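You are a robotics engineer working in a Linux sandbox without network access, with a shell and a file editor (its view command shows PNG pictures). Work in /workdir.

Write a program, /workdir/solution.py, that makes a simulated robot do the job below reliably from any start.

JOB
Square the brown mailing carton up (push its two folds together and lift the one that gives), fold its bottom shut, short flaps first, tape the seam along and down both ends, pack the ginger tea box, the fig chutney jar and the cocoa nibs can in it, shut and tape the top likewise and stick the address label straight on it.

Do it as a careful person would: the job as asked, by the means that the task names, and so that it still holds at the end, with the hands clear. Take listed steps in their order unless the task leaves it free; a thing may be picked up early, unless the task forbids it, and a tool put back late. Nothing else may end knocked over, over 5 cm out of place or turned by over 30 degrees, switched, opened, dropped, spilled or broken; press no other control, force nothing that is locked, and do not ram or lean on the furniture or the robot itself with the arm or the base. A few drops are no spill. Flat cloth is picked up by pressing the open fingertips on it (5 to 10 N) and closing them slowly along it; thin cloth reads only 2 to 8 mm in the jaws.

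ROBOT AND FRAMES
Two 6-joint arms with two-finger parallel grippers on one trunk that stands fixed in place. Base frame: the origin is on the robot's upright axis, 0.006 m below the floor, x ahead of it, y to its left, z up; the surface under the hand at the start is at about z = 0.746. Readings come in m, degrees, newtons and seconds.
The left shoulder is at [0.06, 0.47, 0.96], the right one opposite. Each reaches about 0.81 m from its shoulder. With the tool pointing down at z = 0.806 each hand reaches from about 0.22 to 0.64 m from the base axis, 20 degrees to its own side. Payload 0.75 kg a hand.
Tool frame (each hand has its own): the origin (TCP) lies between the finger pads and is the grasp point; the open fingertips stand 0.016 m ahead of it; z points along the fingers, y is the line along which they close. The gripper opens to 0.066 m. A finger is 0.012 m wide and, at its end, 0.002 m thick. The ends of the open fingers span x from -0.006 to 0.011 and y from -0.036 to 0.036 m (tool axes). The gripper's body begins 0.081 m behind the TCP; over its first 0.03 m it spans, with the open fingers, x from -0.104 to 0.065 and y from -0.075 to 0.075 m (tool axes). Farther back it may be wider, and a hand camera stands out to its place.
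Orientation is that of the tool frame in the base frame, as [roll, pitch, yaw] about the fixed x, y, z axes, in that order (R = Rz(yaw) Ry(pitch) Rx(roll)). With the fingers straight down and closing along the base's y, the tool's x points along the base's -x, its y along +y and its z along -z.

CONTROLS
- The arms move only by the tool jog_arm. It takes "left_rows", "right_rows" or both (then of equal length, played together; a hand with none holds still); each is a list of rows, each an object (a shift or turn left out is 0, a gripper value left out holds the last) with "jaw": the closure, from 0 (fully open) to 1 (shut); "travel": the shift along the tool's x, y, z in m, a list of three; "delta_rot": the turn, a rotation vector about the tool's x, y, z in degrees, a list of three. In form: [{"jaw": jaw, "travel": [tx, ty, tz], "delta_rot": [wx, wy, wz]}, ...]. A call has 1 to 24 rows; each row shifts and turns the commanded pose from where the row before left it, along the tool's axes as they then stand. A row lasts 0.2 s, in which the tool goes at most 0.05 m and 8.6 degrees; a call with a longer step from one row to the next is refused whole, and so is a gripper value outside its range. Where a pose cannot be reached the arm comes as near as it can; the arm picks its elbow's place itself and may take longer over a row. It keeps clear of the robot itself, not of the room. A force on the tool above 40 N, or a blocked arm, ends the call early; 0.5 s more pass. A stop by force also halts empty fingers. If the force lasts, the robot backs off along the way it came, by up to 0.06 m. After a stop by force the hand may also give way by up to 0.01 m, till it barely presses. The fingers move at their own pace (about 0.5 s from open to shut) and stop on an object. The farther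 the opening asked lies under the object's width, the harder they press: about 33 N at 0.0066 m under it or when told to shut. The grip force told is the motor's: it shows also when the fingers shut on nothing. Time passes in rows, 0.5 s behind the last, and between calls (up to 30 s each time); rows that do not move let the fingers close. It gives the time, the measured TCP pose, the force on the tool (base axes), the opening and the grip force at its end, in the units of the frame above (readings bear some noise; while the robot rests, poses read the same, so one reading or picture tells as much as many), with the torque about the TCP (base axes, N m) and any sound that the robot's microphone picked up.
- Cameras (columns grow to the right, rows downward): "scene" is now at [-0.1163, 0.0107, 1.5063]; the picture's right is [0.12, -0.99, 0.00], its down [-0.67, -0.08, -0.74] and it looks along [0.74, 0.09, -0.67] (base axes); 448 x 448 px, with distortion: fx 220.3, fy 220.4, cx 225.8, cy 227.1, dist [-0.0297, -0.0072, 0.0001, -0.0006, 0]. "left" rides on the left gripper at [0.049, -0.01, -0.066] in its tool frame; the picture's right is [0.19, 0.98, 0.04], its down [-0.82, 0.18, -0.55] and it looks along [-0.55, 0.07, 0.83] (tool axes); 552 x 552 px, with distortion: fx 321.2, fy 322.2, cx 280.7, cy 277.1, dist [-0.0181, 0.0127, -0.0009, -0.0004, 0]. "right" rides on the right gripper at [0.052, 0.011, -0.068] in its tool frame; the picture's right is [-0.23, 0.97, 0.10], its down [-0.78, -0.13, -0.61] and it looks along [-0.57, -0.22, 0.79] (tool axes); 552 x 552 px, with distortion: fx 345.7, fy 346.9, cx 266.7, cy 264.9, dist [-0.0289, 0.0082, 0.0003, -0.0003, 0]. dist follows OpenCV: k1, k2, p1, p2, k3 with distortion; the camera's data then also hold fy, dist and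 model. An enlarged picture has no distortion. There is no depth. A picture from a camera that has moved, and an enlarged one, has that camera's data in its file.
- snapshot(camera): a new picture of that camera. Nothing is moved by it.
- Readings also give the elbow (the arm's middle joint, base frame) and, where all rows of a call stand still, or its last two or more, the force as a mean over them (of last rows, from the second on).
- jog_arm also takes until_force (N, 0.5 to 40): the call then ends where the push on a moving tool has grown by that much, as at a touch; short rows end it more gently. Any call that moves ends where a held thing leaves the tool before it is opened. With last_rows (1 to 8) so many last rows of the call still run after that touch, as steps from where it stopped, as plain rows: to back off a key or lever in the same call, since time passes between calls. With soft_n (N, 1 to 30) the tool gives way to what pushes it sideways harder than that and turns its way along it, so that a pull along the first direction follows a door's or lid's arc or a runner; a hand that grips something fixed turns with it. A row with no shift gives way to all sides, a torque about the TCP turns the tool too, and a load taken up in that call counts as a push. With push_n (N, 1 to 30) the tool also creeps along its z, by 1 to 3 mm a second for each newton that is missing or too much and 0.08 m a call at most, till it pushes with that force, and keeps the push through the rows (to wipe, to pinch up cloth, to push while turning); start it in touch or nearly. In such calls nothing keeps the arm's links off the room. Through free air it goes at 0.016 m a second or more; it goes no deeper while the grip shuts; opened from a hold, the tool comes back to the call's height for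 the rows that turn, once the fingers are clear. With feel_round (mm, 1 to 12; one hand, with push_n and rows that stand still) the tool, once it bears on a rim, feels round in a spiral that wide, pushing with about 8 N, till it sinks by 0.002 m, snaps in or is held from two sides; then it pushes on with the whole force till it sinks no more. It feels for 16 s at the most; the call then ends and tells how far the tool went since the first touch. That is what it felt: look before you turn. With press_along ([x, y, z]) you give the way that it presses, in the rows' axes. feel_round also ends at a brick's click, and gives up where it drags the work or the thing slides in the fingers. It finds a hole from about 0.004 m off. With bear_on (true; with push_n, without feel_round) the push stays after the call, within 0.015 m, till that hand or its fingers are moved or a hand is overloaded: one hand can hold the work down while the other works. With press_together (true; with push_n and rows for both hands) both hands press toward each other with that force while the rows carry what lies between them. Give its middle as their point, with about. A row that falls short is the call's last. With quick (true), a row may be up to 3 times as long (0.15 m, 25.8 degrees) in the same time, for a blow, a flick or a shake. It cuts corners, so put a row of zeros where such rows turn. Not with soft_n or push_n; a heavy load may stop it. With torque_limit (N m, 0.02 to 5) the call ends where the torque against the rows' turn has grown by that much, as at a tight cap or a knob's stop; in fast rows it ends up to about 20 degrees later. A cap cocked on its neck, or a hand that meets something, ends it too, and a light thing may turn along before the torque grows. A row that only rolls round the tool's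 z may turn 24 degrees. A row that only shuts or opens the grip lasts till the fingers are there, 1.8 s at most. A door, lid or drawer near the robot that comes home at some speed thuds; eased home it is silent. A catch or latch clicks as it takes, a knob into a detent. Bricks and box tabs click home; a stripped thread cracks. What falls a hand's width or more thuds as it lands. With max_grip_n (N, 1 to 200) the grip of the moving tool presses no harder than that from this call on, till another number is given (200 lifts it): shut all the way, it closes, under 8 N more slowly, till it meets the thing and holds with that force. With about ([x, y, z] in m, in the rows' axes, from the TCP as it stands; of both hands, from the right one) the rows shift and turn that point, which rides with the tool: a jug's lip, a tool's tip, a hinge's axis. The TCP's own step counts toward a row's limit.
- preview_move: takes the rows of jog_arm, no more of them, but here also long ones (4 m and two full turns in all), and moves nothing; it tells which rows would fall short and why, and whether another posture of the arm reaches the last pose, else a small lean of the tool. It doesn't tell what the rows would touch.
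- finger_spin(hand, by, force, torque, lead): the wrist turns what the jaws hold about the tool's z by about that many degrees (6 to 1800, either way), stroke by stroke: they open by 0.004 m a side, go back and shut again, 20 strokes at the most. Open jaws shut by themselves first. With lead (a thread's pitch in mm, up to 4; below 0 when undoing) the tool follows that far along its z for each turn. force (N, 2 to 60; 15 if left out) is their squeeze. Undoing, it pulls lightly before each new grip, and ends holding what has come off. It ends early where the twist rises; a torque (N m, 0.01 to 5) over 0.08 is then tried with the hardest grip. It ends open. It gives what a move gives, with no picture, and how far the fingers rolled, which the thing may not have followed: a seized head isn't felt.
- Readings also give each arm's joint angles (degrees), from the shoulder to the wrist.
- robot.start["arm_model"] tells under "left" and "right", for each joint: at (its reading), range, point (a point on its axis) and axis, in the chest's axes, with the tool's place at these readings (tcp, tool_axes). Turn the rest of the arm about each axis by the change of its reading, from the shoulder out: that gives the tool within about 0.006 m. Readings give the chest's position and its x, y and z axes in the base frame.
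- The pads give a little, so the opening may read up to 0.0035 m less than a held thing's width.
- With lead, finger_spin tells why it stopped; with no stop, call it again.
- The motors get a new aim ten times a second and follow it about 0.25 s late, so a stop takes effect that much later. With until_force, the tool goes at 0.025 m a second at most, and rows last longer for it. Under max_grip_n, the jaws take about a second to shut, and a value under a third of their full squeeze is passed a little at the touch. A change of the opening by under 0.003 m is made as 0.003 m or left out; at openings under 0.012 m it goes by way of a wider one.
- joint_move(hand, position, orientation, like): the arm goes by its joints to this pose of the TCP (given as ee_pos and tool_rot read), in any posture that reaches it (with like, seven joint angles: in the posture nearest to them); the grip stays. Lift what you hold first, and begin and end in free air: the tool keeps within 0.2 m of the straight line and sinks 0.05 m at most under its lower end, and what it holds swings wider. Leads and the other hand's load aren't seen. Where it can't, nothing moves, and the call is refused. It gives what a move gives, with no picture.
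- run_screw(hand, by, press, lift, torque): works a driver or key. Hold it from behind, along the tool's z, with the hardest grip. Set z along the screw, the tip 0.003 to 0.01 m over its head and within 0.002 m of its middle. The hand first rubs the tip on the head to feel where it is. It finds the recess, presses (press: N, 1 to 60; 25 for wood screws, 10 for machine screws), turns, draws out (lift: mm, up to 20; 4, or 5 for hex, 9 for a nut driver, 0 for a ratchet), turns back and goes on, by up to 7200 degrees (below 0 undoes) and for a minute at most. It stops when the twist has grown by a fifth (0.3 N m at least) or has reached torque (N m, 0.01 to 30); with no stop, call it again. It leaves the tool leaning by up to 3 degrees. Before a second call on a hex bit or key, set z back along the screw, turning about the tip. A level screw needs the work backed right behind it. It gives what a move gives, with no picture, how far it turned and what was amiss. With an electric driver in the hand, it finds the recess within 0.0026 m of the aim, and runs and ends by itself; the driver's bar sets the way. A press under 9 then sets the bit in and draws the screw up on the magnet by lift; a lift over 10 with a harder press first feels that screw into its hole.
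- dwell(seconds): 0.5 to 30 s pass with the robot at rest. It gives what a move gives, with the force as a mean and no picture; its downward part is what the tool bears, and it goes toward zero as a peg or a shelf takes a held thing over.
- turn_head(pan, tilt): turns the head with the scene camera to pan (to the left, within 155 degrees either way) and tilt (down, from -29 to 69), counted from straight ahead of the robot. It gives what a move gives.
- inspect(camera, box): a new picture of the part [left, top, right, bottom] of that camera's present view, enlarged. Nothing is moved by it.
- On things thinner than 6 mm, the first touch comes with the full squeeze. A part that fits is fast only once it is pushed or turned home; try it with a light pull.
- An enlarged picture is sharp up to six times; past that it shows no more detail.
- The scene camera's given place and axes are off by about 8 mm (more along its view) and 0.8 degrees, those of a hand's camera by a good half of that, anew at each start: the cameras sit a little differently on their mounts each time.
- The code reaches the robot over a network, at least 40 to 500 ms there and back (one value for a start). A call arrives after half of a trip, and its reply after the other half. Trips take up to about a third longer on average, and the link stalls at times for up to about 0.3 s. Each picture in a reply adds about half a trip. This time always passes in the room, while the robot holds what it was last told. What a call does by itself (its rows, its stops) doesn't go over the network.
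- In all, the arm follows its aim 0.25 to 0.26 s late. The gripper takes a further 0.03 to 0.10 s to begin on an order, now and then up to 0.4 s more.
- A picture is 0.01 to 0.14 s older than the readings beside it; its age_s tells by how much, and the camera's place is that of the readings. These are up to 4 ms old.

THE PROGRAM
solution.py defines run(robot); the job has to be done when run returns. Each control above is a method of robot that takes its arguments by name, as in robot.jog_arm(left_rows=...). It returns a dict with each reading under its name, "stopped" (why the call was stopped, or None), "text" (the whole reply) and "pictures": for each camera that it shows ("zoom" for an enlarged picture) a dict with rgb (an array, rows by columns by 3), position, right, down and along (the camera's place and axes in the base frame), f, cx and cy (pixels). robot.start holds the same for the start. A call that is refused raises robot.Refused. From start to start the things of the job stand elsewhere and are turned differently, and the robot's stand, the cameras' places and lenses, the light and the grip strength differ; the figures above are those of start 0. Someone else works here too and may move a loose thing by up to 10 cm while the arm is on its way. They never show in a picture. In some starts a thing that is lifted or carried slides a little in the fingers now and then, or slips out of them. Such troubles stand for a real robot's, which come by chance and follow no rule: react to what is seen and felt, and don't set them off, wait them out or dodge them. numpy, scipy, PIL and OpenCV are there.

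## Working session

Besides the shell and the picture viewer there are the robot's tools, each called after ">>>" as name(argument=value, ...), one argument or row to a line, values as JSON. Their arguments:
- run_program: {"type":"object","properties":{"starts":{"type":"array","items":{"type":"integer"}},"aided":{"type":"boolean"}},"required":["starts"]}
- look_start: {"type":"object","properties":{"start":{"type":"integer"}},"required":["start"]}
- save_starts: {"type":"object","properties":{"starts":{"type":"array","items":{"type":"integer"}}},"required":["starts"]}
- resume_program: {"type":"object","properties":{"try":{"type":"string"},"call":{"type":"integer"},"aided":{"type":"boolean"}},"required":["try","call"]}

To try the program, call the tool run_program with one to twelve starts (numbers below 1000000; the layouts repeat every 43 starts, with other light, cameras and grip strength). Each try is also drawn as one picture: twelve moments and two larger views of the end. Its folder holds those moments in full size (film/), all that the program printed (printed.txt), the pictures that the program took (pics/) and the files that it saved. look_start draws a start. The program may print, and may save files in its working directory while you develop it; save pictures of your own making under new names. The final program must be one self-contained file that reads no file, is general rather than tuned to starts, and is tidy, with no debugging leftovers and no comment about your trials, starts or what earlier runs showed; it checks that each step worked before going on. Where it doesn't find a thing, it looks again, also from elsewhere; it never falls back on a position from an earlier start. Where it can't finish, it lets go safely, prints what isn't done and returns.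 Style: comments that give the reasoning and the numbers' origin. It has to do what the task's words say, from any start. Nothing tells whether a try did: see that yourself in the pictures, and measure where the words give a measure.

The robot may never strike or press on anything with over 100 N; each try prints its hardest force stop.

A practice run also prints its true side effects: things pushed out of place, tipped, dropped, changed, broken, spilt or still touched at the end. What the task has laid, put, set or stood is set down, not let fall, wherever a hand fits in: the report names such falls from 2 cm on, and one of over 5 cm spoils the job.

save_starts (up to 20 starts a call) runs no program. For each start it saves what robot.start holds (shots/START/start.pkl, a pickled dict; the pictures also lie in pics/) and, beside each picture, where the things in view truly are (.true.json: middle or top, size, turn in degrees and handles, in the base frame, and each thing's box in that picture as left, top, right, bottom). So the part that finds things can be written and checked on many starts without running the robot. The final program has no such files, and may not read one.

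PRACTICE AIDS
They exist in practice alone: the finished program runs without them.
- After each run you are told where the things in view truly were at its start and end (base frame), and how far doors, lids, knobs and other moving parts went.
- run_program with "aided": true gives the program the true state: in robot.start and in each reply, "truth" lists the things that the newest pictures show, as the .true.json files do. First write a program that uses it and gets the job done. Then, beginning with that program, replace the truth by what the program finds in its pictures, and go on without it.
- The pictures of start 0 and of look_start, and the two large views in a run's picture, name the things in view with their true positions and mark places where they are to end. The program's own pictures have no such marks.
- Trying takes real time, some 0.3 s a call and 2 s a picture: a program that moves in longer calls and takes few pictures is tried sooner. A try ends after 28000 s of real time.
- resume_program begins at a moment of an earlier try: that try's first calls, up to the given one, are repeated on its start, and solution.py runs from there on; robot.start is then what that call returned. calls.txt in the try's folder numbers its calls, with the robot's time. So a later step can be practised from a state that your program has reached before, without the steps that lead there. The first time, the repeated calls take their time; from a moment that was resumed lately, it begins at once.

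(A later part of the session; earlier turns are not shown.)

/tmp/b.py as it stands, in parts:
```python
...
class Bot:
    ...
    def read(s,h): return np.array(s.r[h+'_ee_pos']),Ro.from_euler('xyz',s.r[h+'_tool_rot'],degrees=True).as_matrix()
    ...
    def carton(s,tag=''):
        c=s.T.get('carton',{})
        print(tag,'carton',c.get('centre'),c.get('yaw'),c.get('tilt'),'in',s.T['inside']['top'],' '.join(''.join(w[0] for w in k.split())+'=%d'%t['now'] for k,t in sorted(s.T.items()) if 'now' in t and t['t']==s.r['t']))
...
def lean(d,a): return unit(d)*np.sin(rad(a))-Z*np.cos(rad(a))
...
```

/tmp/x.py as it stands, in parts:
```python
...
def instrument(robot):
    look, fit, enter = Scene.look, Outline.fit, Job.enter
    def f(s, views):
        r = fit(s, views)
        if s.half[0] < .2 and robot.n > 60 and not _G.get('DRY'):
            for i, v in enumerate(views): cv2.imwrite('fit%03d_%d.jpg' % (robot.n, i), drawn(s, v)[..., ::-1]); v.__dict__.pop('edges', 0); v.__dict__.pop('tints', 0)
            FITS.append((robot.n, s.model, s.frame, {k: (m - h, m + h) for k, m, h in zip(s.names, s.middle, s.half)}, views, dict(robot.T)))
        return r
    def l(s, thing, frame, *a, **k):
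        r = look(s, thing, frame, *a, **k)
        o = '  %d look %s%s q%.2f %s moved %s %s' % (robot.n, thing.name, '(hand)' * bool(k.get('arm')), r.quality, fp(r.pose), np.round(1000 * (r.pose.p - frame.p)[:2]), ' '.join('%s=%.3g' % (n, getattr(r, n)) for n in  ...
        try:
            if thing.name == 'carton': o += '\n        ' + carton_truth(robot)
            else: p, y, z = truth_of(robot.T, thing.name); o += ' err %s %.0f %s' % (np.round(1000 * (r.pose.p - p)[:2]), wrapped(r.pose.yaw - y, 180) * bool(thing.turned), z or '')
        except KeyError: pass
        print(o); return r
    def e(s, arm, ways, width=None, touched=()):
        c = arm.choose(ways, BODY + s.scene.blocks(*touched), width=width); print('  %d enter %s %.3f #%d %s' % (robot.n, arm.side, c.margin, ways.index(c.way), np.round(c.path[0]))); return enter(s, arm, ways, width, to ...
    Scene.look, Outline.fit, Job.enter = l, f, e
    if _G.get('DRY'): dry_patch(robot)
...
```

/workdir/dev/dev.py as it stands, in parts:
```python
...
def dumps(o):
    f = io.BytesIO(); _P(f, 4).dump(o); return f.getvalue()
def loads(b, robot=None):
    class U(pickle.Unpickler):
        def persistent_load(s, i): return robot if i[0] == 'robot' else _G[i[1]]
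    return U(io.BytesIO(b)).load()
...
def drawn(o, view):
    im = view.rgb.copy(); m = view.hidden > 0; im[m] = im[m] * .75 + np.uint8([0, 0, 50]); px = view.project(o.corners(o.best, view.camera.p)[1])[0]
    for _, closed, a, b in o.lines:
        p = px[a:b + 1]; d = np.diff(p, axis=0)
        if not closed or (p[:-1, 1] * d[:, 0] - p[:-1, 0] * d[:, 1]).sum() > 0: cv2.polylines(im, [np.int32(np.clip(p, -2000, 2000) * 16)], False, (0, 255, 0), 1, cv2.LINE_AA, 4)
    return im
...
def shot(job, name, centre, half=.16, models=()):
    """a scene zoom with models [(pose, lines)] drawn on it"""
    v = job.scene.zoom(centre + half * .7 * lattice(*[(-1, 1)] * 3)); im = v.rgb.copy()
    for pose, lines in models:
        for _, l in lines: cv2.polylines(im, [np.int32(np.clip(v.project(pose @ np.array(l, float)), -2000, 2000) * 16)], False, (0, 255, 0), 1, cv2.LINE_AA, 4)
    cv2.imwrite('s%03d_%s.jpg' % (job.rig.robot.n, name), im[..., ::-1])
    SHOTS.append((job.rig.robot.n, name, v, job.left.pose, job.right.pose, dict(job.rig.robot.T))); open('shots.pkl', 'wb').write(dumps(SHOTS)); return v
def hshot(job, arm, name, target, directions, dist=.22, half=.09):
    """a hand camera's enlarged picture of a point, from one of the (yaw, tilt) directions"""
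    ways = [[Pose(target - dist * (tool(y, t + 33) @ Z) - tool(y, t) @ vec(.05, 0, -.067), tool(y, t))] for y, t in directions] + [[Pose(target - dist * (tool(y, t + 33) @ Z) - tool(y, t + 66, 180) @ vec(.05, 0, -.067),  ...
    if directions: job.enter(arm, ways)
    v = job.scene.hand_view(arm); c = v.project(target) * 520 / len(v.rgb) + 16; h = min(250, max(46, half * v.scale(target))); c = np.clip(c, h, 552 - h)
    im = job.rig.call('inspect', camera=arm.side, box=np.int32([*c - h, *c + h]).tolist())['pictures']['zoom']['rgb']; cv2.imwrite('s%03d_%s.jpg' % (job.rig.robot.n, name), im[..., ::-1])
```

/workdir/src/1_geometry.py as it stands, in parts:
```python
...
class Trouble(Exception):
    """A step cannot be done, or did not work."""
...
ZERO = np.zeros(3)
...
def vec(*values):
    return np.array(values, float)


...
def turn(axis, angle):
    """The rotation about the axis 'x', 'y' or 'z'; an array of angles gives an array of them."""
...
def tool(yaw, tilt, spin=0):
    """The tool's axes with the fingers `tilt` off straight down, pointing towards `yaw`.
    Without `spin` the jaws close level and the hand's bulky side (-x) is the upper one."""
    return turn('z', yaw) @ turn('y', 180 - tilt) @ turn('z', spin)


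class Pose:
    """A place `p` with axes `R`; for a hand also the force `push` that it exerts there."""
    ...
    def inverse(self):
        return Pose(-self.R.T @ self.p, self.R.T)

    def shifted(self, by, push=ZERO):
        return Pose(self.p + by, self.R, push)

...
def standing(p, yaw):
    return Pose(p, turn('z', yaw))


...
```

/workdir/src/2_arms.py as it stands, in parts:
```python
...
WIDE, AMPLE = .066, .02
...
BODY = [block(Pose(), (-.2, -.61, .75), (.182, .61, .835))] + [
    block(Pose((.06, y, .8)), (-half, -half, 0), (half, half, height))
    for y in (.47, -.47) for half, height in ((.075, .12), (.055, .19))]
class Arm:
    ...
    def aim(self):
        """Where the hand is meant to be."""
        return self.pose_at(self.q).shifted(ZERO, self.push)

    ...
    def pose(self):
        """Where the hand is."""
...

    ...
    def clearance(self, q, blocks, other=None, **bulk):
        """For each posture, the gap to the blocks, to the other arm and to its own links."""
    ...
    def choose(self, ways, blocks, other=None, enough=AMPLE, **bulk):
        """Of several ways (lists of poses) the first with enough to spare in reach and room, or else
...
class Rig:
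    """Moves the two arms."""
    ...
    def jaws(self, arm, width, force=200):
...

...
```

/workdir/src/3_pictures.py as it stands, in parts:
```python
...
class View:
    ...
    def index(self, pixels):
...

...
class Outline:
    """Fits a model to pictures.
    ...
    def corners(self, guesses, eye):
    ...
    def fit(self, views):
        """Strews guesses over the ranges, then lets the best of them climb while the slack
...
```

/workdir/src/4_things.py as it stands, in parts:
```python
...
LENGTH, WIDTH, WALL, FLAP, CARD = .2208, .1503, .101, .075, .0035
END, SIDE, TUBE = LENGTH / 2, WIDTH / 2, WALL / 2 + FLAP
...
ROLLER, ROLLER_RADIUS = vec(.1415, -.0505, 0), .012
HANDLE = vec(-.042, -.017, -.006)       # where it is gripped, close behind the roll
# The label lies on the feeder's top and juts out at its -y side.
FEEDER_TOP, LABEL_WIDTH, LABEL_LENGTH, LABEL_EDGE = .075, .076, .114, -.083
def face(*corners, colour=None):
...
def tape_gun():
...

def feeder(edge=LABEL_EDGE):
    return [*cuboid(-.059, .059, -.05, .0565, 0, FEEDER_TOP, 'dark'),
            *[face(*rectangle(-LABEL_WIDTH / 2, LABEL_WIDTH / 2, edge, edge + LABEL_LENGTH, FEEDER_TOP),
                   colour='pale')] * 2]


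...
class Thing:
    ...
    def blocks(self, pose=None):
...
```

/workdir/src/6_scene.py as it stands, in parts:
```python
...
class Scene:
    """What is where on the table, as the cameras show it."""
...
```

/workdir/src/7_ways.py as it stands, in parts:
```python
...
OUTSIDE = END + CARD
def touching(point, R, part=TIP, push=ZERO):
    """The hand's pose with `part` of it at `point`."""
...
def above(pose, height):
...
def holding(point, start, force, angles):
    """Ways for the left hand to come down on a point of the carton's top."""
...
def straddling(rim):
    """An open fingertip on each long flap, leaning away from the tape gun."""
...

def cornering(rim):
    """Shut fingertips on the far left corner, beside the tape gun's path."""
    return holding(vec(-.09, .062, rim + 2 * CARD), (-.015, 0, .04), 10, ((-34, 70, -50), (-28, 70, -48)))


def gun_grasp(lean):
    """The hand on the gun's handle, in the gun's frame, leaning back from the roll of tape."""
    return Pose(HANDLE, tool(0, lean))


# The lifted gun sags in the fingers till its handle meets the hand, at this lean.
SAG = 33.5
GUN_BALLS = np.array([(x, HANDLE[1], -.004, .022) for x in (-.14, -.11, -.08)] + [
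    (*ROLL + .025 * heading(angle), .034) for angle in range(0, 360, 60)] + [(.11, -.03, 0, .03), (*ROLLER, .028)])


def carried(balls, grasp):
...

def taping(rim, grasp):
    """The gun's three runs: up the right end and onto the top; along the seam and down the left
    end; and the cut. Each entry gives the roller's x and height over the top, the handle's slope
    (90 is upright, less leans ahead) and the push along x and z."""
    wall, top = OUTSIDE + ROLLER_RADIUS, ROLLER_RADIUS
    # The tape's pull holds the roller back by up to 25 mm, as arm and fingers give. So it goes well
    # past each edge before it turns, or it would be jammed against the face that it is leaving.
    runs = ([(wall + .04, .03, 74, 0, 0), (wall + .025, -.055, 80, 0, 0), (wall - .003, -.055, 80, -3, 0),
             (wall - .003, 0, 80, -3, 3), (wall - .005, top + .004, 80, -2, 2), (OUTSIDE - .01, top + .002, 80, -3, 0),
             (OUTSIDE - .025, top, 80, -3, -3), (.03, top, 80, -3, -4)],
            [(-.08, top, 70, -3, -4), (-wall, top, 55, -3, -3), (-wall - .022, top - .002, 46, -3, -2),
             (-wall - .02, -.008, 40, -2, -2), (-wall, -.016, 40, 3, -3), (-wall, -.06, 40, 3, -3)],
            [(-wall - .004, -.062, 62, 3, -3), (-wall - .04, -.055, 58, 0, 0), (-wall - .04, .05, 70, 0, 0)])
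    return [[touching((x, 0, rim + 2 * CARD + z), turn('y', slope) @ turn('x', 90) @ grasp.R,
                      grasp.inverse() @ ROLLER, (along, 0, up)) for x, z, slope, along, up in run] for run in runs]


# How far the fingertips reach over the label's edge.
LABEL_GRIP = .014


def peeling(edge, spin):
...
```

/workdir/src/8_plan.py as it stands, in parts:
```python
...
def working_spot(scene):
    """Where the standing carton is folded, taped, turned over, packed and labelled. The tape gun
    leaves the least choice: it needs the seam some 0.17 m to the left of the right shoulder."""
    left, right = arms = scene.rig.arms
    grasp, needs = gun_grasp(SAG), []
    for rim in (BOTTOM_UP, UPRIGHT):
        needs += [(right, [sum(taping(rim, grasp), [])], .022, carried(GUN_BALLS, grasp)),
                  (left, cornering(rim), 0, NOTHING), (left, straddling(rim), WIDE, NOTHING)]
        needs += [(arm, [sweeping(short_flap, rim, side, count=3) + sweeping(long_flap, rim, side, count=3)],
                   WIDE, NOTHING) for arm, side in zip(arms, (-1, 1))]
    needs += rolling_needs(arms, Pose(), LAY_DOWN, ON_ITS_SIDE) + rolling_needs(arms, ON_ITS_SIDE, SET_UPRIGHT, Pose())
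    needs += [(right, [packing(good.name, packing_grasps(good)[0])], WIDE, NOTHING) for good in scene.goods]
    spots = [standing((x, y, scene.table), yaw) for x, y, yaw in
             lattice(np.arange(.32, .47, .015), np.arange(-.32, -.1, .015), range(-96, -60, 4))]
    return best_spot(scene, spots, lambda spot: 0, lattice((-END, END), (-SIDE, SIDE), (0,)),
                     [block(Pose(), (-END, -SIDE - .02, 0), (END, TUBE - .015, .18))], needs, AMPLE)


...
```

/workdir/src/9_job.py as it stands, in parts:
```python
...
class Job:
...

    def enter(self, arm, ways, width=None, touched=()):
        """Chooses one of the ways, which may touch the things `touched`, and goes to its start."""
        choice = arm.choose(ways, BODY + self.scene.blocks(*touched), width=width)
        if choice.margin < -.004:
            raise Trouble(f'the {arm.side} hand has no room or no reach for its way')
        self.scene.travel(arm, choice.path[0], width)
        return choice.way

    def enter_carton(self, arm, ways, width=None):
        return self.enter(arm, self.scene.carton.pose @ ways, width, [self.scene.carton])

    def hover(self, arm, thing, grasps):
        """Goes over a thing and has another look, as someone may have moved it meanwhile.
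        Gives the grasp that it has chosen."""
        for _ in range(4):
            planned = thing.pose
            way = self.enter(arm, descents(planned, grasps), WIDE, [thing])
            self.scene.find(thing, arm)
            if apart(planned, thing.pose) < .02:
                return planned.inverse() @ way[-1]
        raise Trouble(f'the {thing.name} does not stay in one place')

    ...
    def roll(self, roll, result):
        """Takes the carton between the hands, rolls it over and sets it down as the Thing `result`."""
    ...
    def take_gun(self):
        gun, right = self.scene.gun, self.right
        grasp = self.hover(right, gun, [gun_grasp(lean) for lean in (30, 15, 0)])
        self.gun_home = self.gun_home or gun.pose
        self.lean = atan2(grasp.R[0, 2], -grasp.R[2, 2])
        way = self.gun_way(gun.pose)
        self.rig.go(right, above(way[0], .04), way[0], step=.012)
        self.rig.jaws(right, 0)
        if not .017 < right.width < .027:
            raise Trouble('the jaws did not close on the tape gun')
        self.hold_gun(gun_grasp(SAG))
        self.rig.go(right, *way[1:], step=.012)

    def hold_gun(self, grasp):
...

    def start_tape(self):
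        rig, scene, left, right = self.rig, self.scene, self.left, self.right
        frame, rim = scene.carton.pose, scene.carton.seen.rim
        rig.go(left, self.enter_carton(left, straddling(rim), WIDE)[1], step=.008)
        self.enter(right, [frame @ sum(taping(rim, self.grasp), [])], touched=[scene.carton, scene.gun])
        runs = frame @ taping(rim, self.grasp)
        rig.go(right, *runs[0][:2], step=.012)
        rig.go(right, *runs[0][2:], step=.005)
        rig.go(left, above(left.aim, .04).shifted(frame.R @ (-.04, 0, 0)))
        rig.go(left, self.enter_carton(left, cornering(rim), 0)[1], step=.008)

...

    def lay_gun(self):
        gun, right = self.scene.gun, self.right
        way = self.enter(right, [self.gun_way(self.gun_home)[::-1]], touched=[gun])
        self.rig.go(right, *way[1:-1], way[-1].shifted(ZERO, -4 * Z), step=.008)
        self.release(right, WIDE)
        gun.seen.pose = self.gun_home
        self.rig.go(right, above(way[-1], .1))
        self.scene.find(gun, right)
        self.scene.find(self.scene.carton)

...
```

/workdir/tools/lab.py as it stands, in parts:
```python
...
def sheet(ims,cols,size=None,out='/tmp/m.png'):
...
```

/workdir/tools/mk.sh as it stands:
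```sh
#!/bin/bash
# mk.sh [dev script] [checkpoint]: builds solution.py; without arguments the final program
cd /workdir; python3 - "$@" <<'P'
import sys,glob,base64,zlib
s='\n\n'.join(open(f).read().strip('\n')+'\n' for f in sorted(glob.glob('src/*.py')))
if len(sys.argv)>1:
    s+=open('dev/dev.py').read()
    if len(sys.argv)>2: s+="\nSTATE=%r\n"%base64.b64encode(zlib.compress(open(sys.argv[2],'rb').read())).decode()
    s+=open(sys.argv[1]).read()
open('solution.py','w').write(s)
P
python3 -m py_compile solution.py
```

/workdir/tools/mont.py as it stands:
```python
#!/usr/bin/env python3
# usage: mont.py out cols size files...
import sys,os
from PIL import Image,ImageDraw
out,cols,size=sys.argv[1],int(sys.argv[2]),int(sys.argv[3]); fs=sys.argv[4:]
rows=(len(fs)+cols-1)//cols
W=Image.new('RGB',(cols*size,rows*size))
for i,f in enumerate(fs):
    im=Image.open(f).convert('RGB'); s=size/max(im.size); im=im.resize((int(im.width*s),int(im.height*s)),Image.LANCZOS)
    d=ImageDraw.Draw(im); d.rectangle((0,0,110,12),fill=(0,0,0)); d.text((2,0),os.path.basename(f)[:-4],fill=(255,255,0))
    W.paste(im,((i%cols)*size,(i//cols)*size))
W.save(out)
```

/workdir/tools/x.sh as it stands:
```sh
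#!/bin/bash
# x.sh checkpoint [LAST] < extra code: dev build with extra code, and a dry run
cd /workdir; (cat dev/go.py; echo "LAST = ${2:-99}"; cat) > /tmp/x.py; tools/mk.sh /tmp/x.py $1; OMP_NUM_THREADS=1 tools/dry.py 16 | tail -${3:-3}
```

View /tmp/m.png

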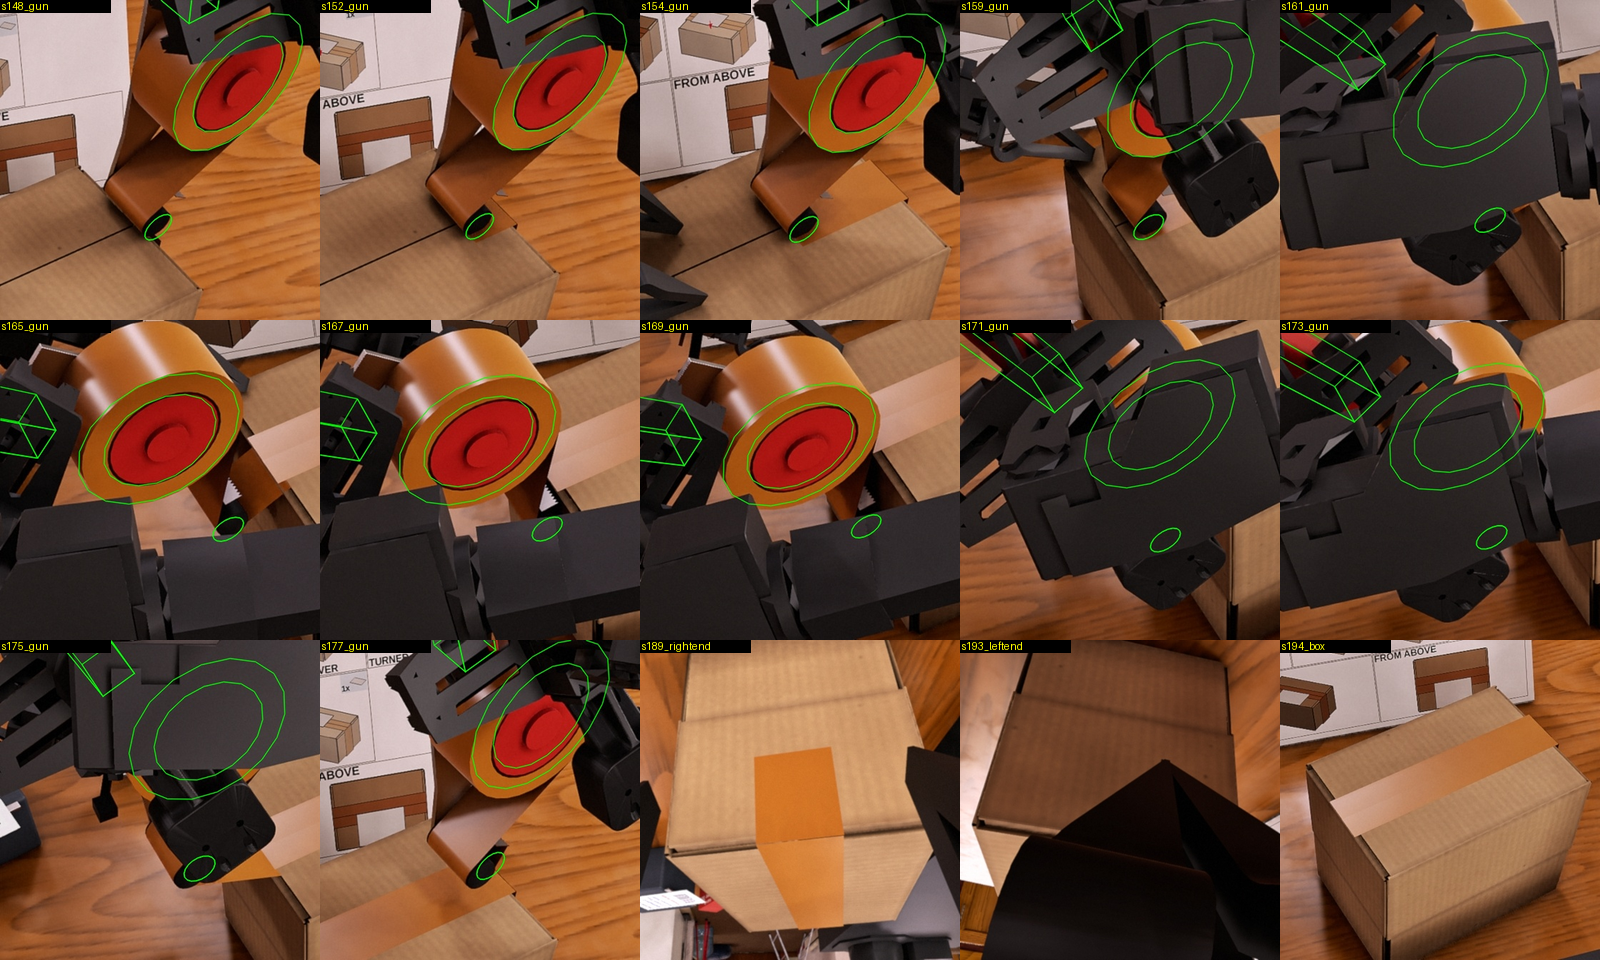

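```bash
cd /workdir && cat tools/lab.py | head -20; ls runs | tr '\n' ' ' | cut -c1-1500; grep -l "roller-wall" runs/*/printed.txt; for f in $(grep -l "roller-wall" runs/*/printed.txt); do cut -c1-200 $f | grep -E "roller-wall|heard|rip|snap"; done; cd runs/066_start16; python3 -c "
import cv2,numpy as np
o=[]
for f in ('s165_gun','s167_gun','s169_gun'):
    o.append(cv2.resize(cv2.imread('%s.jpg'%f)[150:330,250:430],None,fx=2.5,fy=2.5,interpolation=cv2.INTER_CUBIC))
o=[np.uint8(255*(i/255)**.6) for i in o]+[cv2.resize(cv2.imread('fit184_0.jpg'),(450,450))]
cv2.imwrite('/tmp/m.png',np.hstack(o))"
```

```text
import sys,time,pickle; sys.path.insert(0,'/workdir/tools'); import dry
globals().update({k:v for k,v in dry.load().items() if k[:2]!='__'})
ALL='16 2 43 44 89 90 91 92 93 51 9 96 97 55'.split()
def cal(st):
    z,p,R,off=pickle.load(open(f'/tmp/cal{st}.pkl','rb')); return z,Pose(p,R)
def zoom(D,fix,P,r):
    w=View(D['scene'],fix); u,v=w.project(P); h=w.focal*r/((P-w.camera.p)@w.camera.R[:,2]); return View(dry.synth(D,[u-h,v-h,u+h,v+h]),fix)
def sheet(ims,cols,size=None,out='/tmp/m.png'):
    ims=[cv2.resize(i,(size,size),interpolation=cv2.INTER_AREA) if size else i for i in ims]; ims+=[0*ims[0]]*(-len(ims)%cols)
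    cv2.imwrite(out,np.vstack([np.hstack(ims[i:i+cols]) for i in range(0,len(ims),cols)])[...,::-1])
def plane(view,F,half,n=448,tick=.02):
    a=np.linspace(-half,half,n); G=np.stack([*np.meshgrid(a,-a),np.zeros((n,n))],-1)
    im=cv2.remap(view.rgb,view.project(F@G).astype(np.float32),None,1)
    for x in np.arange(-20,21)*tick:
        for y in np.arange(-20,21)*tick: cv2.circle(im,(round((x+half)/2/half*(n-1)),round((half-y)/2/half*(n-1))),3 if x==y==0 else 1,(0,255,0),-1)
    return im
def why(a,way,blocks=None,other=None,**bulk):
    out=[]
    for bend in(1,-1):
        q,m=a.solve(way,bend); span=norm(a.links(q)[1]-a.shoulder.p,axis=1); mo=q-a.offset; tl=np.minimum(mo-JOINT_LOW,JOINT_HIGH-mo); i,j=np.unravel_index(tl.argmin(),tl.shape); c=a.clearance(q,BODY if blocks is None else blocks,other,**bulk)
002_start0 003_start0 004_start0 005_start0 006_start17 007_start16 007_start3 008_start16 009_start16 009_start5 010_start16 011_start16 012_start16 013_start16 014_start16 015_start16 016_start16 017_start16 018_start16 019_start16 020_start16 021_start16 022_start16 023_start16 024_start16 025_start16 026_start16 027_start16 028_start16 029_start16 030_start16 031_start16 032_start16 033_start16 034_start16 035_start16 036_start16 037_start16 038_start16 039_start16 040_start16 041_start16 042_start16 043_start16 044_start16 045_start16 046_start16 047_start16 048_start16 049_start16 049_start2 052_start43 052_start44 052_start51 052_start55 052_start89 052_start9 052_start90 052_start91 052_start92 052_start93 052_start96 052_start97 053_start16 054_start16 055_start16 056_start16 057_start16 058_start16 059_start16 060_start16 061_start16 062_start16 063_start16 064_start16 065_start16 066_start16 
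runs/044_start16/printed.txt
   roller-wall -0.013294224454791226 h 0.012509579363480627
   roller-wall -0.014805276229456626 h -0.010979798051334533
   TXT heard: snap
   roller-wall -0.0050056627018555955 h -0.02324350514571627
   roller-wall -0.0035268922474049336 h -0.02189676145763708
   roller-wall -0.0012197754404966177 h -0.021702116484098255
   roller-wall -0.024983734317377326 h 0.07369965736802353
```

View /tmp/m.png

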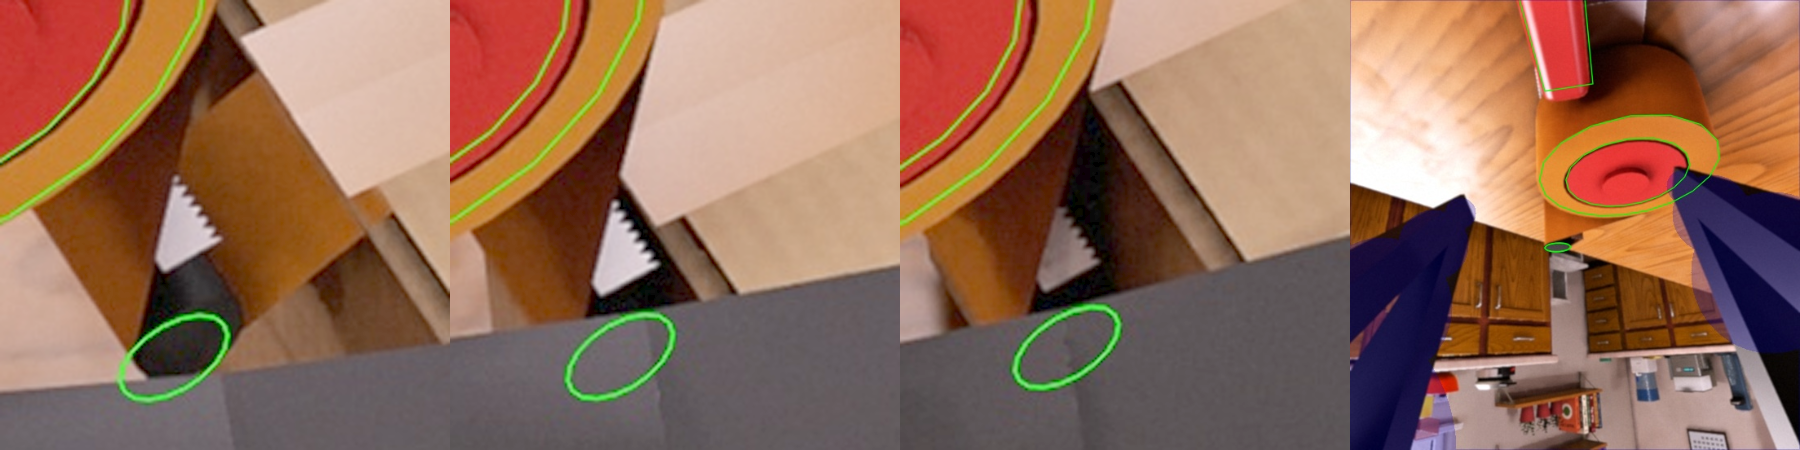

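```bash
cd /workdir && cat >> dev/dev.py <<'E'
def ck(job, k, name='x'): open('ck%02d%s_%d.pkl' % (k, name, job.rig.robot.n), 'wb').write(dumps((job, job.rig.robot.n, job.rig.robot.T, k)))
def mm(v): return np.round(1000 * np.asarray(v)).astype(int)
E
tools/x.sh runs/064_start16/ck06_133.pkl 6 <<'E'
def extra(job, robot):
    F = job.scene.carton.pose; arm = job.right; rim = job.scene.carton.seen.rim; grasp = job.grasp
    def P(x, z, slope, along=0, up=0): return F @ touching((x, 0, rim + 2 * CARD + z), turn('y', slope) @ turn('x', 90) @ grasp.R, grasp.inverse() @ ROLLER, (along, 0, up))
    def go(*ps, pic=None):
        job.rig.go(arm, *[P(*p) for p in ps], step=.006)
        if pic: shot(job, pic, F @ vec(-END - .01, 0, rim - .02), .05)
        print(robot.n, pic, 'aim', mm(F.inverse() @ (arm.aim @ arm.point)), 'is', mm(F.inverse() @ (arm.pose @ arm.point)), 'w', arm.width, 'F', np.round(-F.R.T @ robot.last['right_force']), 'wall', mm(F.inverse() @ vec(*robot.T['left wall']['centre'])))
    wall, top = OUTSIDE + ROLLER_RADIUS, ROLLER_RADIUS
    go((-.08, top, 70, 0, -2), (-wall + .01, top, 45, 0, -2)); ck(job, 7)
    go((-wall - .006, top, 40), (-wall - .008, -.006, 40), pic='edge'); print(robot.T['red tape gun'])
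    for z, push in ((-.006, 1), (-.006, 3), (-.006, 5), (-.016, 3), (-.03, 3), (-.03, 5)):
        go((-wall - .01, z, 40), (-wall, z, 40, push)); go((-wall - .03, z, 40), pic='z%d_f%d' % (-1000 * z, push))
    go((-wall, -.006, 40, 5), (-wall, -.055, 40, 5)); go((-wall - .03, -.055, 40), pic='run')
E
```

```text
167 None aim [-126    0  124] is [-99  -3 129] w 0.0218 F [0. 0. 0.] wall [-88 115   8]
169 run aim [-156    0  125] is [-152    0  125] w 0.0218 F [0. 0. 0.] wall [-88 115   8]
== dry 16: 36 calls, 8 pics, sim 85 s, cpu 1 s
```

>>> resume_program(
  try="064_start16",
  call=133,
  aided=true,
)

```text
start 16: the program ran to its end; ended at 476 s after 36 calls; force stops 0; side effects: parcel gun is still touched; parcel back bottom is still touched; picture: runs/067_start16/film.png
truly, at the start (base frame, m): brown mailing carton middle [0.44, -0.133, 0.739], turned -101.0 degrees; ginger tea box middle [0.271, 0.129, 0.766], turned -34.0 degrees; brown mailing carton inside top [0.396, -0.124, 0.815], turned -101.0 degrees; fig chutney jar middle [0.41, 0.119, 0.77], turned -80.0 degrees; cocoa nibs can middle [0.339, 0.207, 0.77], turned -114.0 degrees; address label middle [0.537, 0.135, 0.812], turned -70.0 degrees; brown mailing carton front bottom flap middle [0.352, -0.116, 0.739], turned to 0.0 degrees (shut 90.0, open 0.0); brown mailing carton back bottom flap middle [0.324, -0.263, 0.748], turned to 0.0 degrees (shut 90.0, open 0.0); brown mailing carton back wall middle [0.412, -0.28, 0.748], turned to 178.0 degrees (shut 90.0, open 0.0); brown mailing carton left bottom flap middle [0.363, -0.082, 0.745], turned to 0.0 degrees (shut 90.0, open 0.0); brown mailing carton left wall middle [0.446, -0.098, 0.745], turned to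 2.0 degrees (shut 90.0, open 0.0); brown mailing carton front top flap middle [0.527, -0.149, 0.739], turned to 0.0 degrees (shut 90.0, open 0.0); brown mailing carton back top flap middle [0.499, -0.296, 0.748], turned to 0.0 degrees (shut 90.0, open 0.0); brown mailing carton left top flap middle [0.53, -0.114, 0.745], turned to 0.0 degrees (shut 90.0, open 0.0); label feeder middle [0.561, 0.144, 0.774], turned -70.0 degrees; carton leaflet middle [0.695, -0.222, 0.87], turned -92.0 degrees
truly, at the end (base frame, m): brown mailing carton middle [0.292, -0.245, 0.863], turned -71.0 degrees; ginger tea box middle [0.455, 0.241, 0.766], turned 60.0 degrees; brown mailing carton inside top [0.364, -0.22, 0.908], turned -71.0 degrees; fig chutney jar middle [0.234, 0.183, 0.77], turned 86.0 degrees; cocoa nibs can middle [0.339, 0.207, 0.77], turned -114.0 degrees; address label middle [0.537, 0.135, 0.812], turned -70.0 degrees; red tape gun middle [0.293, 0.008, 0.98], turned -78.0 degrees; brown mailing carton left bottom flap middle [0.34, -0.151, 0.91], turned to 89.9 degrees (shut 90.0, open 0.0); brown mailing carton left wall middle [0.328, -0.115, 0.863], turned to 89.9 degrees (shut 90.0, open 0.0); brown mailing carton back bottom flap middle [0.401, -0.208, 0.914], turned to 90.2 degrees (shut 90.0, open 0.0); brown mailing carton back wall middle [0.437, -0.195, 0.863], turned to 90.1 degrees (shut 90.0, open 0.0); brown mailing carton front bottom flap middle [0.328, -0.233, 0.914], turned to 90.2 degrees (shut 90.0, open 0.0); brown mailing carton left top flap middle [0.328, -0.115, 0.778], turned to -0.0 degrees (shut 90.0, open 0.0); brown mailing carton right bottom flap middle [0.389, -0.29, 0.91], turned to 89.9 degrees (shut 90.0, open 0.0);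 brown mailing carton right wall middle [0.401, -0.326, 0.863], turned to 89.9 degrees (shut 90.0, open 0.0); brown mailing carton front top flap middle [0.293, -0.245, 0.775], turned to 1.4 degrees (shut 90.0, open 0.0)
truly, parts that move: brown mailing carton front bottom flap turns from 90 (shut) to 0 (open) degrees: 0 at the start, 0 to 90.3 on the way, 90.2 at the end; brown mailing carton back bottom flap turns from 90 (shut) to 0 (open) degrees: 0 at the start, 0 to 90.3 on the way, 90.2 at the end; brown mailing carton back wall turns from 90 (shut) to 0 (open) degrees: 178 at the start, 90.1 to 178 on the way, 90.1 at the end; brown mailing carton left bottom flap turns from 90 (shut) to 0 (open) degrees: 0 at the start, 0 to 90 on the way, 89.9 at the end; brown mailing carton left wall turns from 90 (shut) to 0 (open) degrees: 2 at the start, 2 to 89.9 on the way, 89.9 at the end; brown mailing carton front top flap turns from 90 (shut) to 0 (open) degrees: 0 at the start, 0 to 2.1 on the way, 1.4 at the end; brown mailing carton back top flap turns from 90 (shut) to 0 (open) degrees: 0 at the start, 0 to 0 on the way, 0 at the end; brown mailing carton left top flap turns from 90 (shut) to 0 (open) degrees: 0 at the start, 0 to 0 on the way, -0 at the end
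== 6 start_tape n=133 t=391
  133 enter left 0.020 #1 [ -57.   36.   62.  129.  -39. -117.]
  135 enter right 0.011 #0 [ 32. -31. 123. 142. -40.  28.]
   TXT 140 heard: rip
   TXT 141 heard: rip, rip, rip
  142 enter left 0.020 #0 [ -43.   48.   57.  105.  -64. -132.]
   TXT 145 heard: rip, rip, rip
   TXT 146 heard: rip, rip
146 None aim [-116    0  192] is [-111    1  192] w 0.0218 F [-20.   7.   5.] wall [-111   -2  126]
148 edge aim [-134    0  174] is [-132   -1  171] w 0.0218 F [ 4. -1. -2.] wall [-110   -2  126]
{'name': 'red tape gun', 'centre': [0.302, -0.013, 1.034], 'size': [0.307, 0.125, 0.058], 'yaw': -75.0, 'tilt': 90, 'foot_top_z': [0.888, 1.179], 'handles': [[0.28, 0.067, 1.08]], 'n': 148}
149 None aim [-126    0  173] is [-124   -2  169] w 0.0218 F [27. -8.  2.] wall [-108   -2  126]
151 z6_f1 aim [-156    0  174] is [-152   -2  170] w 0.0218 F [-25.   9.  10.] wall [-108   -2  126]
   TXT 152 heard: rip
152 None aim [-126    0  173] is [-120   -4  173] w 0.0218 F [27. -8.  2.] wall [-108   -2  126]
154 z6_f3 aim [-156    0  174] is [-154   -2  172] w 0.0218 F [-26.   9.   8.] wall [-107   -3  126]
155 None aim [-126    0  173] is [-114   -4  174] w 0.0222 F [25. -8.  3.] wall [-104   -3  126]
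157 z6_f5 aim [-156    0  174] is [-153   -2  171] w 0.0222 F [-18.   7.   7.] wall [-104   -3  126]
158 None aim [-126    0  163] is [-114   -2  164] w 0.0222 F [25. -9.  4.] wall [-104   -3  126]
160 z16_f3 aim [-156    0  163] is [-152   -2  161] w 0.0222 F [-25.   8.   8.] wall [-104   -3  126]
161 None aim [-126    0  149] is [-114   -3  150] w 0.0222 F [25. -9.  4.] wall [-104   -3  126]
163 z30_f3 aim [-156    0  150] is [-153   -3  146] w 0.0222 F [-25.   9.   7.] wall [-104   -3  126]
   TXT 164 heard: rip
164 None aim [-126    0  149] is [-112   -4  151] w 0.0222 F [ 26. -10.   5.] wall [-101   -3  126]
166 z30_f5 aim [-156    0  150] is [-153   -2  147] w 0.0222 F [-25.   9.   8.] wall [-101   -3  126]
   TXT 167 heard: rip
167 None aim [-126    0  124] is [-109   -4  128] w 0.0222 F [ 7. -0. -0.] wall [-101   -3  126]
169 run aim [-156    0  125] is [-153   -3  121] w 0.0222 F [-25.   7.   6.] wall [-100   -3  126]
```

```bash
cd /workdir/runs/067_start16 && ../../tools/mont.py /tmp/m.png 4 330 s1*.jpg; python3 -c "
import cv2,numpy as np
i=cv2.imread('/tmp/m.png'); cv2.imwrite('/tmp/m.png',np.uint8(255*(i/255)**.7))"
```

```text
(no output)
```

View /tmp/m.png

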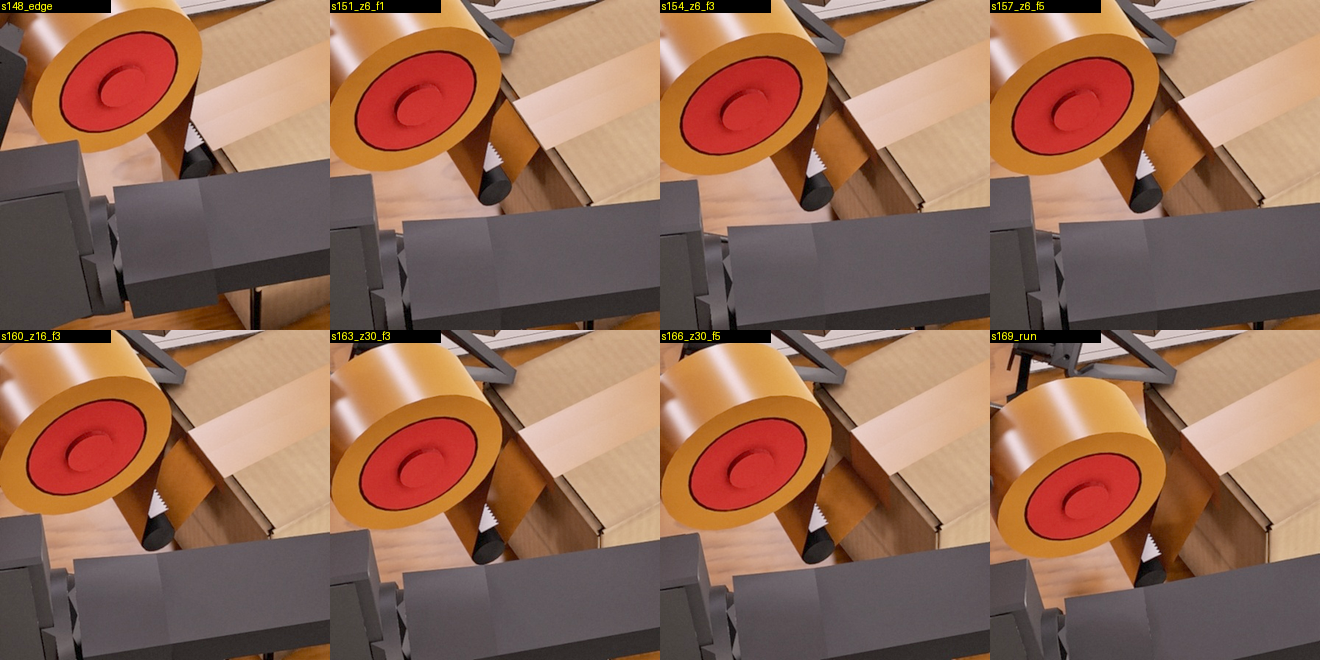

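```bash
cd /workdir && python3 - <<'E'
import sys; sys.path.insert(0,'tools'); from ed import *
sub('''def feeder(edge=LABEL_EDGE):''','''def held_gun():
    """The gun in the frame IN_JAWS."""
    lines = [(colour, [*IN_JAWS.inverse() @ np.array(corners[1:])]) for colour, corners in tape_gun()]
    return [face(*corners, colour=colour) for colour, corners in lines]


def feeder(edge=LABEL_EDGE):''')
sub('''# The label lies on the feeder's top''','''IN_JAWS = Pose(HANDLE, turn('x', -90))  # z from jaw to jaw: it can only slide in x, y and yaw
# The label lies on the feeder's top''')
E
tools/mk.sh /tmp/x.py; cat > study/held.py <<'E'
import sys; sys.path.insert(0,'/workdir/tools'); from lab import *
ims=[]
for R,ns in (('065',(140,152,173)),('066',(140,148,177))):
    S=loads(open(f'/workdir/runs/{R}_start16/shots.pkl','rb').read())
    for n,name,v,L,Rh,T in S:
        if n not in ns: continue
        G=Rh@gun_grasp(SAG).inverse(); o=Outline(held_gun,G@IN_JAWS,x=.025,y=.012,yaw=12); r=o.fit([v]); M=r.pose@IN_JAWS.inverse(); t=T['red tape gun']
        h=vec(*t['handles'][0]); c=vec(*t['centre'])
        print(R,n,'q%.2f'%r.quality,'fit centre',mm(G.inverse()@M.p),'roller shift',mm(G.inverse()@(M@ROLLER)-ROLLER),'| true centre',mm(G.inverse()@c),'true handle',mm(G.inverse()@h),'in fit',mm(M.inverse()@h)); ims.append(drawn(o,v))
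sheet(ims,6,270)
job,n,T,k=loads(open('/workdir/runs/064_start16/ck05_128.pkl','rb').read()); t=T['red tape gun']; print(t, mm(standing(t['centre'],t['yaw']).inverse()@vec(*t['handles'][0])))
E
OMP_NUM_THREADS=1 python3 study/held.py
```

```text
065 140 q0.60 fit centre [3 0 1] roller shift [ 3  0 -6] | true centre [6 0 2] true handle [-87 -18   6] in fit [-90 -18   0]
065 152 q0.42 fit centre [-24   0  11] roller shift [-25   0  28] | true centre [5 4 3] true handle [-87 -22   5] in fit [-63 -22   1]
065 173 q0.42 fit centre [24  0  4] roller shift [24  0 -8] | true centre [11 -5  9] true handle [-83 -15   5] in fit [-107  -15   -8]
066 140 q0.73 fit centre [1 0 2] roller shift [ 1  0 -6] | true centre [6 1 2] true handle [-88 -18   7] in fit [-89 -18  -1]
066 148 q0.79 fit centre [-2  0  3] roller shift [-2  0 -3] | true centre [7 0 3] true handle [-87 -19   7] in fit [-85 -19   0]
066 177 q0.60 fit centre [21  0 -9] roller shift [ 21   0 -14] | true centre [ 7 -3  5] true handle [-87 -16   6] in fit [-109  -16   11]
{'name': 'red tape gun', 'centre': [0.431, -0.574, 0.766], 'size': [0.307, 0.125, 0.058], 'yaw': -35.0, 'tilt': 0, 'foot_top_z': [0.737, 0.795], 'handles': [[0.344, -0.535, 0.766]], 'n': 98} [-94 -18   0]
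```

View /tmp/m.png

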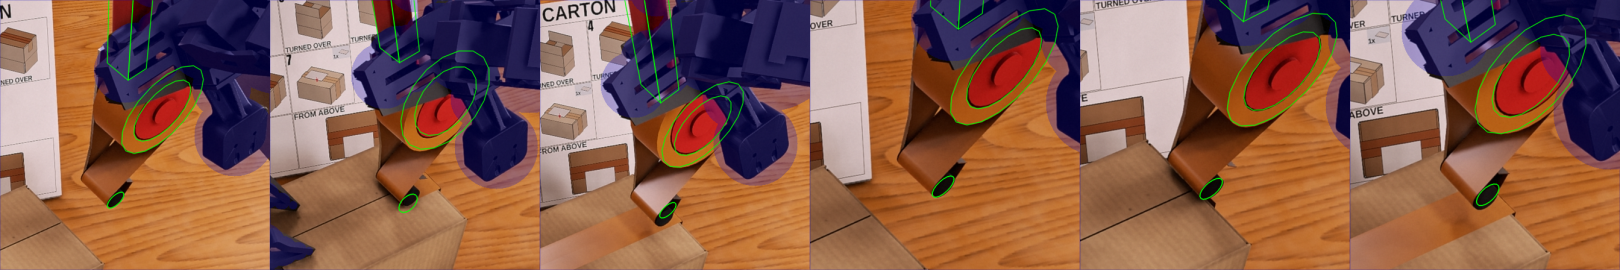

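```bash
cd /workdir && python3 - <<'E'
import sys; sys.path.insert(0,'tools'); from ed import *
cut("def held_gun():","def feeder(","")
sub("IN_JAWS = Pose(HANDLE, turn('x', -90))  # z from jaw to jaw: it can only slide in x, y and yaw\n","")
cut("def cornering(rim):","GUN_BALLS =",'''def cornering(rim):
    """Shut fingertips on the far edge, beside the tape gun's path. The nearer they are to the
    middle, the less the carton swivels about them."""
    return [way for x in (-.03, -.05, -.07, -.09) for way in
            holding(vec(x, .06, rim + 2 * CARD), (-.015, 0, .04), 15, ((-34, 70, -50), (-28, 70, -48)))]


def gun_grasp(lean):
    """The hand on the gun's handle, in the gun's frame, leaning back from the roll of tape."""
    return Pose(HANDLE, tool(0, lean))


# The lifted gun sags in the fingers till its handle meets the hand, at this lean.
SAG = 36
SAGGED = gun_grasp(SAG).shifted((-.006, 0, -.004))
''')
cut("def taping(rim, grasp):","# How far the fingertips reach over",'''def taping(rim, grasp):
    """The gun's runs: to the right end; up it and onto the top; to the middle; on to the left edge;
    round it; down the left end; and the cut, for which the blade meets the card at a slope of 60.
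    Each entry gives the roller's x and height over the top, the handle's slope (90 is upright,
    less leans ahead) and the push along x and z."""
    wall, top = OUTSIDE + ROLLER_RADIUS, ROLLER_RADIUS
    # The roller may trail by 20 mm, as arm and fingers give. So it goes well past each edge before
    # it turns, or it would be jammed against the face that it is leaving.
    runs = ([(wall + .04, .03, 74, 0, 0), (wall + .025, -.058, 80, 0, 0), (wall, -.058, 80, -3, 0)],
            [(wall, -.002, 80, -3, 2), (wall - .003, top + .004, 80, -2, 1), (OUTSIDE - .008, top, 80, -1, -3)],
            [(.03, top, 76, -1, -3)],
            [(-.085, top, 62, -1, -3)],
            [(-OUTSIDE, top, 52, -1, -3), (-wall - .014, top, 44, 0, 0), (-wall - .014, -.005, 40, 0, 0),
             (-wall, -.007, 40, 3, 0)],
            [(-wall + .002, -.046, 40, 3.5, 0)],
            [(-wall - .002, -.052, 67, 3.5, 0), (-wall - .04, -.052, 60, 0, 0), (-wall - .04, .05, 70, 0, 0)])
    return [[touching((x, 0, rim + 2 * CARD + z), turn('y', slope) @ turn('x', 90) @ grasp.R,
                      grasp.inverse() @ ROLLER, (along, 0, up)) for x, z, slope, along, up in run] for run in runs]


''')
sub("    grasp, needs = gun_grasp(SAG), []","    grasp, needs = SAGGED, []")
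sub("self.hold_gun(gun_grasp(SAG))","self.hold_gun(SAGGED)")
sub('''    def enter(self, arm, ways, width=None, touched=()):''','''    def enter(self, arm, ways, width=None, touched=(), enough=AMPLE):''')
sub("choice = arm.choose(ways, BODY + self.scene.blocks(*touched), width=width)\n","choice = arm.choose(ways, BODY + self.scene.blocks(*touched), enough=enough, width=width)\n")
cut("    def enter_carton(self","    def hover(",'''    def enter_carton(self, arm, ways, width=None, enough=AMPLE):
        return self.enter(arm, self.scene.carton.pose @ ways, width, [self.scene.carton], enough)

''')
cut("    def e(s, arm, ways,","    Scene.look, Outline","""    def e(s, arm, ways, width=None, touched=(), enough=AMPLE):
        c = arm.choose(ways, BODY + s.scene.blocks(*touched), enough=enough, width=width); print('  %d enter %s %.3f #%d %s' % (robot.n, arm.side, c.margin, ways.index(c.way), np.round(c.path[0]))); return enter(s, arm, ways, width, touched, enough)
""")
cut("    def start_tape(self):","    def lay_gun(self):",'''    def press_tape(self, run, along, inward, deeper=ZERO):
        """Rolls through a run, `deeper` than planned, and then inches on, pressing ever harder,
        till tape is heard to come off the roll. Gives how much deeper the roller has to go."""
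        rig, axes = self.rig, self.scene.carton.pose.R
        run = Pose(deeper) @ run
        rig.go(self.right, *run, step=.006)
        for count in range(1, 8):
            rig.sounds, more = '', .002 * count * axes @ inward
            rig.go(self.right, Pose(more + .003 * count * axes @ along) @ run[-1], step=.0007)
            if 'rip' in rig.sounds:
                return deeper + more
        raise Trouble('the tape does not stick')

    def start_tape(self):
        rig, scene, left, right = self.rig, self.scene, self.left, self.right
        frame, rim = scene.carton.pose, scene.carton.seen.rim
        runs = frame @ taping(rim, self.grasp)
        rig.go(left, self.enter_carton(left, straddling(rim), WIDE)[1], step=.008)
        self.enter(right, [sum(runs, [])], touched=[scene.carton, scene.gun])
        deeper = self.press_tape(runs[0], Z, -X)
        deeper = self.press_tape(runs[1], -X, -Z, deeper) * Z
        rig.go(right, *Pose(deeper) @ runs[2], step=.006)
        # The tape holds the flaps by now, so the left hand can get out of its path.
        rig.go(left, above(left.aim, .04).shifted(frame.R @ (-.04, 0, 0)))
        rig.go(left, self.enter_carton(left, cornering(rim), 0, .006)[1], step=.008)
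        deeper = self.press_tape(runs[3], -X, -Z, deeper + .002 * Z)
        deeper = self.press_tape(runs[4], -Z, X, deeper)
        deeper = self.press_tape(runs[5], -Z, X, deeper * (X + Y))
        rig.go(right, *Pose(deeper) @ runs[6], step=.006)
        rig.go(right, right.aim.shifted(frame.R @ (.25, 0, 0)))
        rig.go(left, above(left.aim, .05))
        scene.carton = self.standing(frame, rim, near=(40, 92), far=(40, 92))

    def end_tape(self):
        pass

''')
E
tools/x.sh runs/064_start16/ck06_133.pkl 5 30 <<'E' | grep -E "enter|==|TROUBLE|Error|gap"
def extra(job, robot):
    go = Rig.go; F = job.scene.carton.pose; job.hold_gun(SAGGED); G = []
    def g(s, arm, *poses, **how):
        go(s, arm, *poses, **how)
        if arm is job.right:
            if how.get('step', 1) < .001: shot(job, 'feel', arm.pose @ arm.point, .06)
            G.append(arm.clearance(arm.q, [], job.left)[0])
            print(robot.n, 'aim', mm(F.inverse() @ (arm.aim @ arm.point)), 'is', mm(F.inverse() @ (arm.pose @ arm.point)), 'w', arm.width, 'wall', mm(F.inverse() @ vec(*robot.T['left wall']['centre'])), robot.T['inside']['yaw'])
    Rig.go = g
    job.start_tape(); print('gap', mm(G)); Rig.go = go; job.lay_gun(); ck(job, 9)
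    job.rig.jaws(job.left, WIDE)
    hshot(job, job.right, 'rightend', F @ vec(END, 0, .15), [(F.yaw + 180 + a, t) for t in (25, 10) for a in (0, -20, -40)])
    hshot(job, job.left, 'leftend', F @ vec(-END, 0, .15), [(F.yaw + a, t) for t in (25, 10) for a in (0, 20, 40)])
    shot(job, 'box', F @ vec(0, 0, .15), .12)
E
```

```text
  133 enter left 0.020 #1 [ -57.   36.   62.  129.  -39. -117.]
  135 enter right 0.001 #0 [ 32. -29. 119. 144. -44.  26.]
TROUBLE the tape does not stick [('extra', 1794), ('start_tape', 1617), ('press_tape', 1609)]
== dry 16: 20 calls, 7 pics, sim 43 s, cpu 1 s
```

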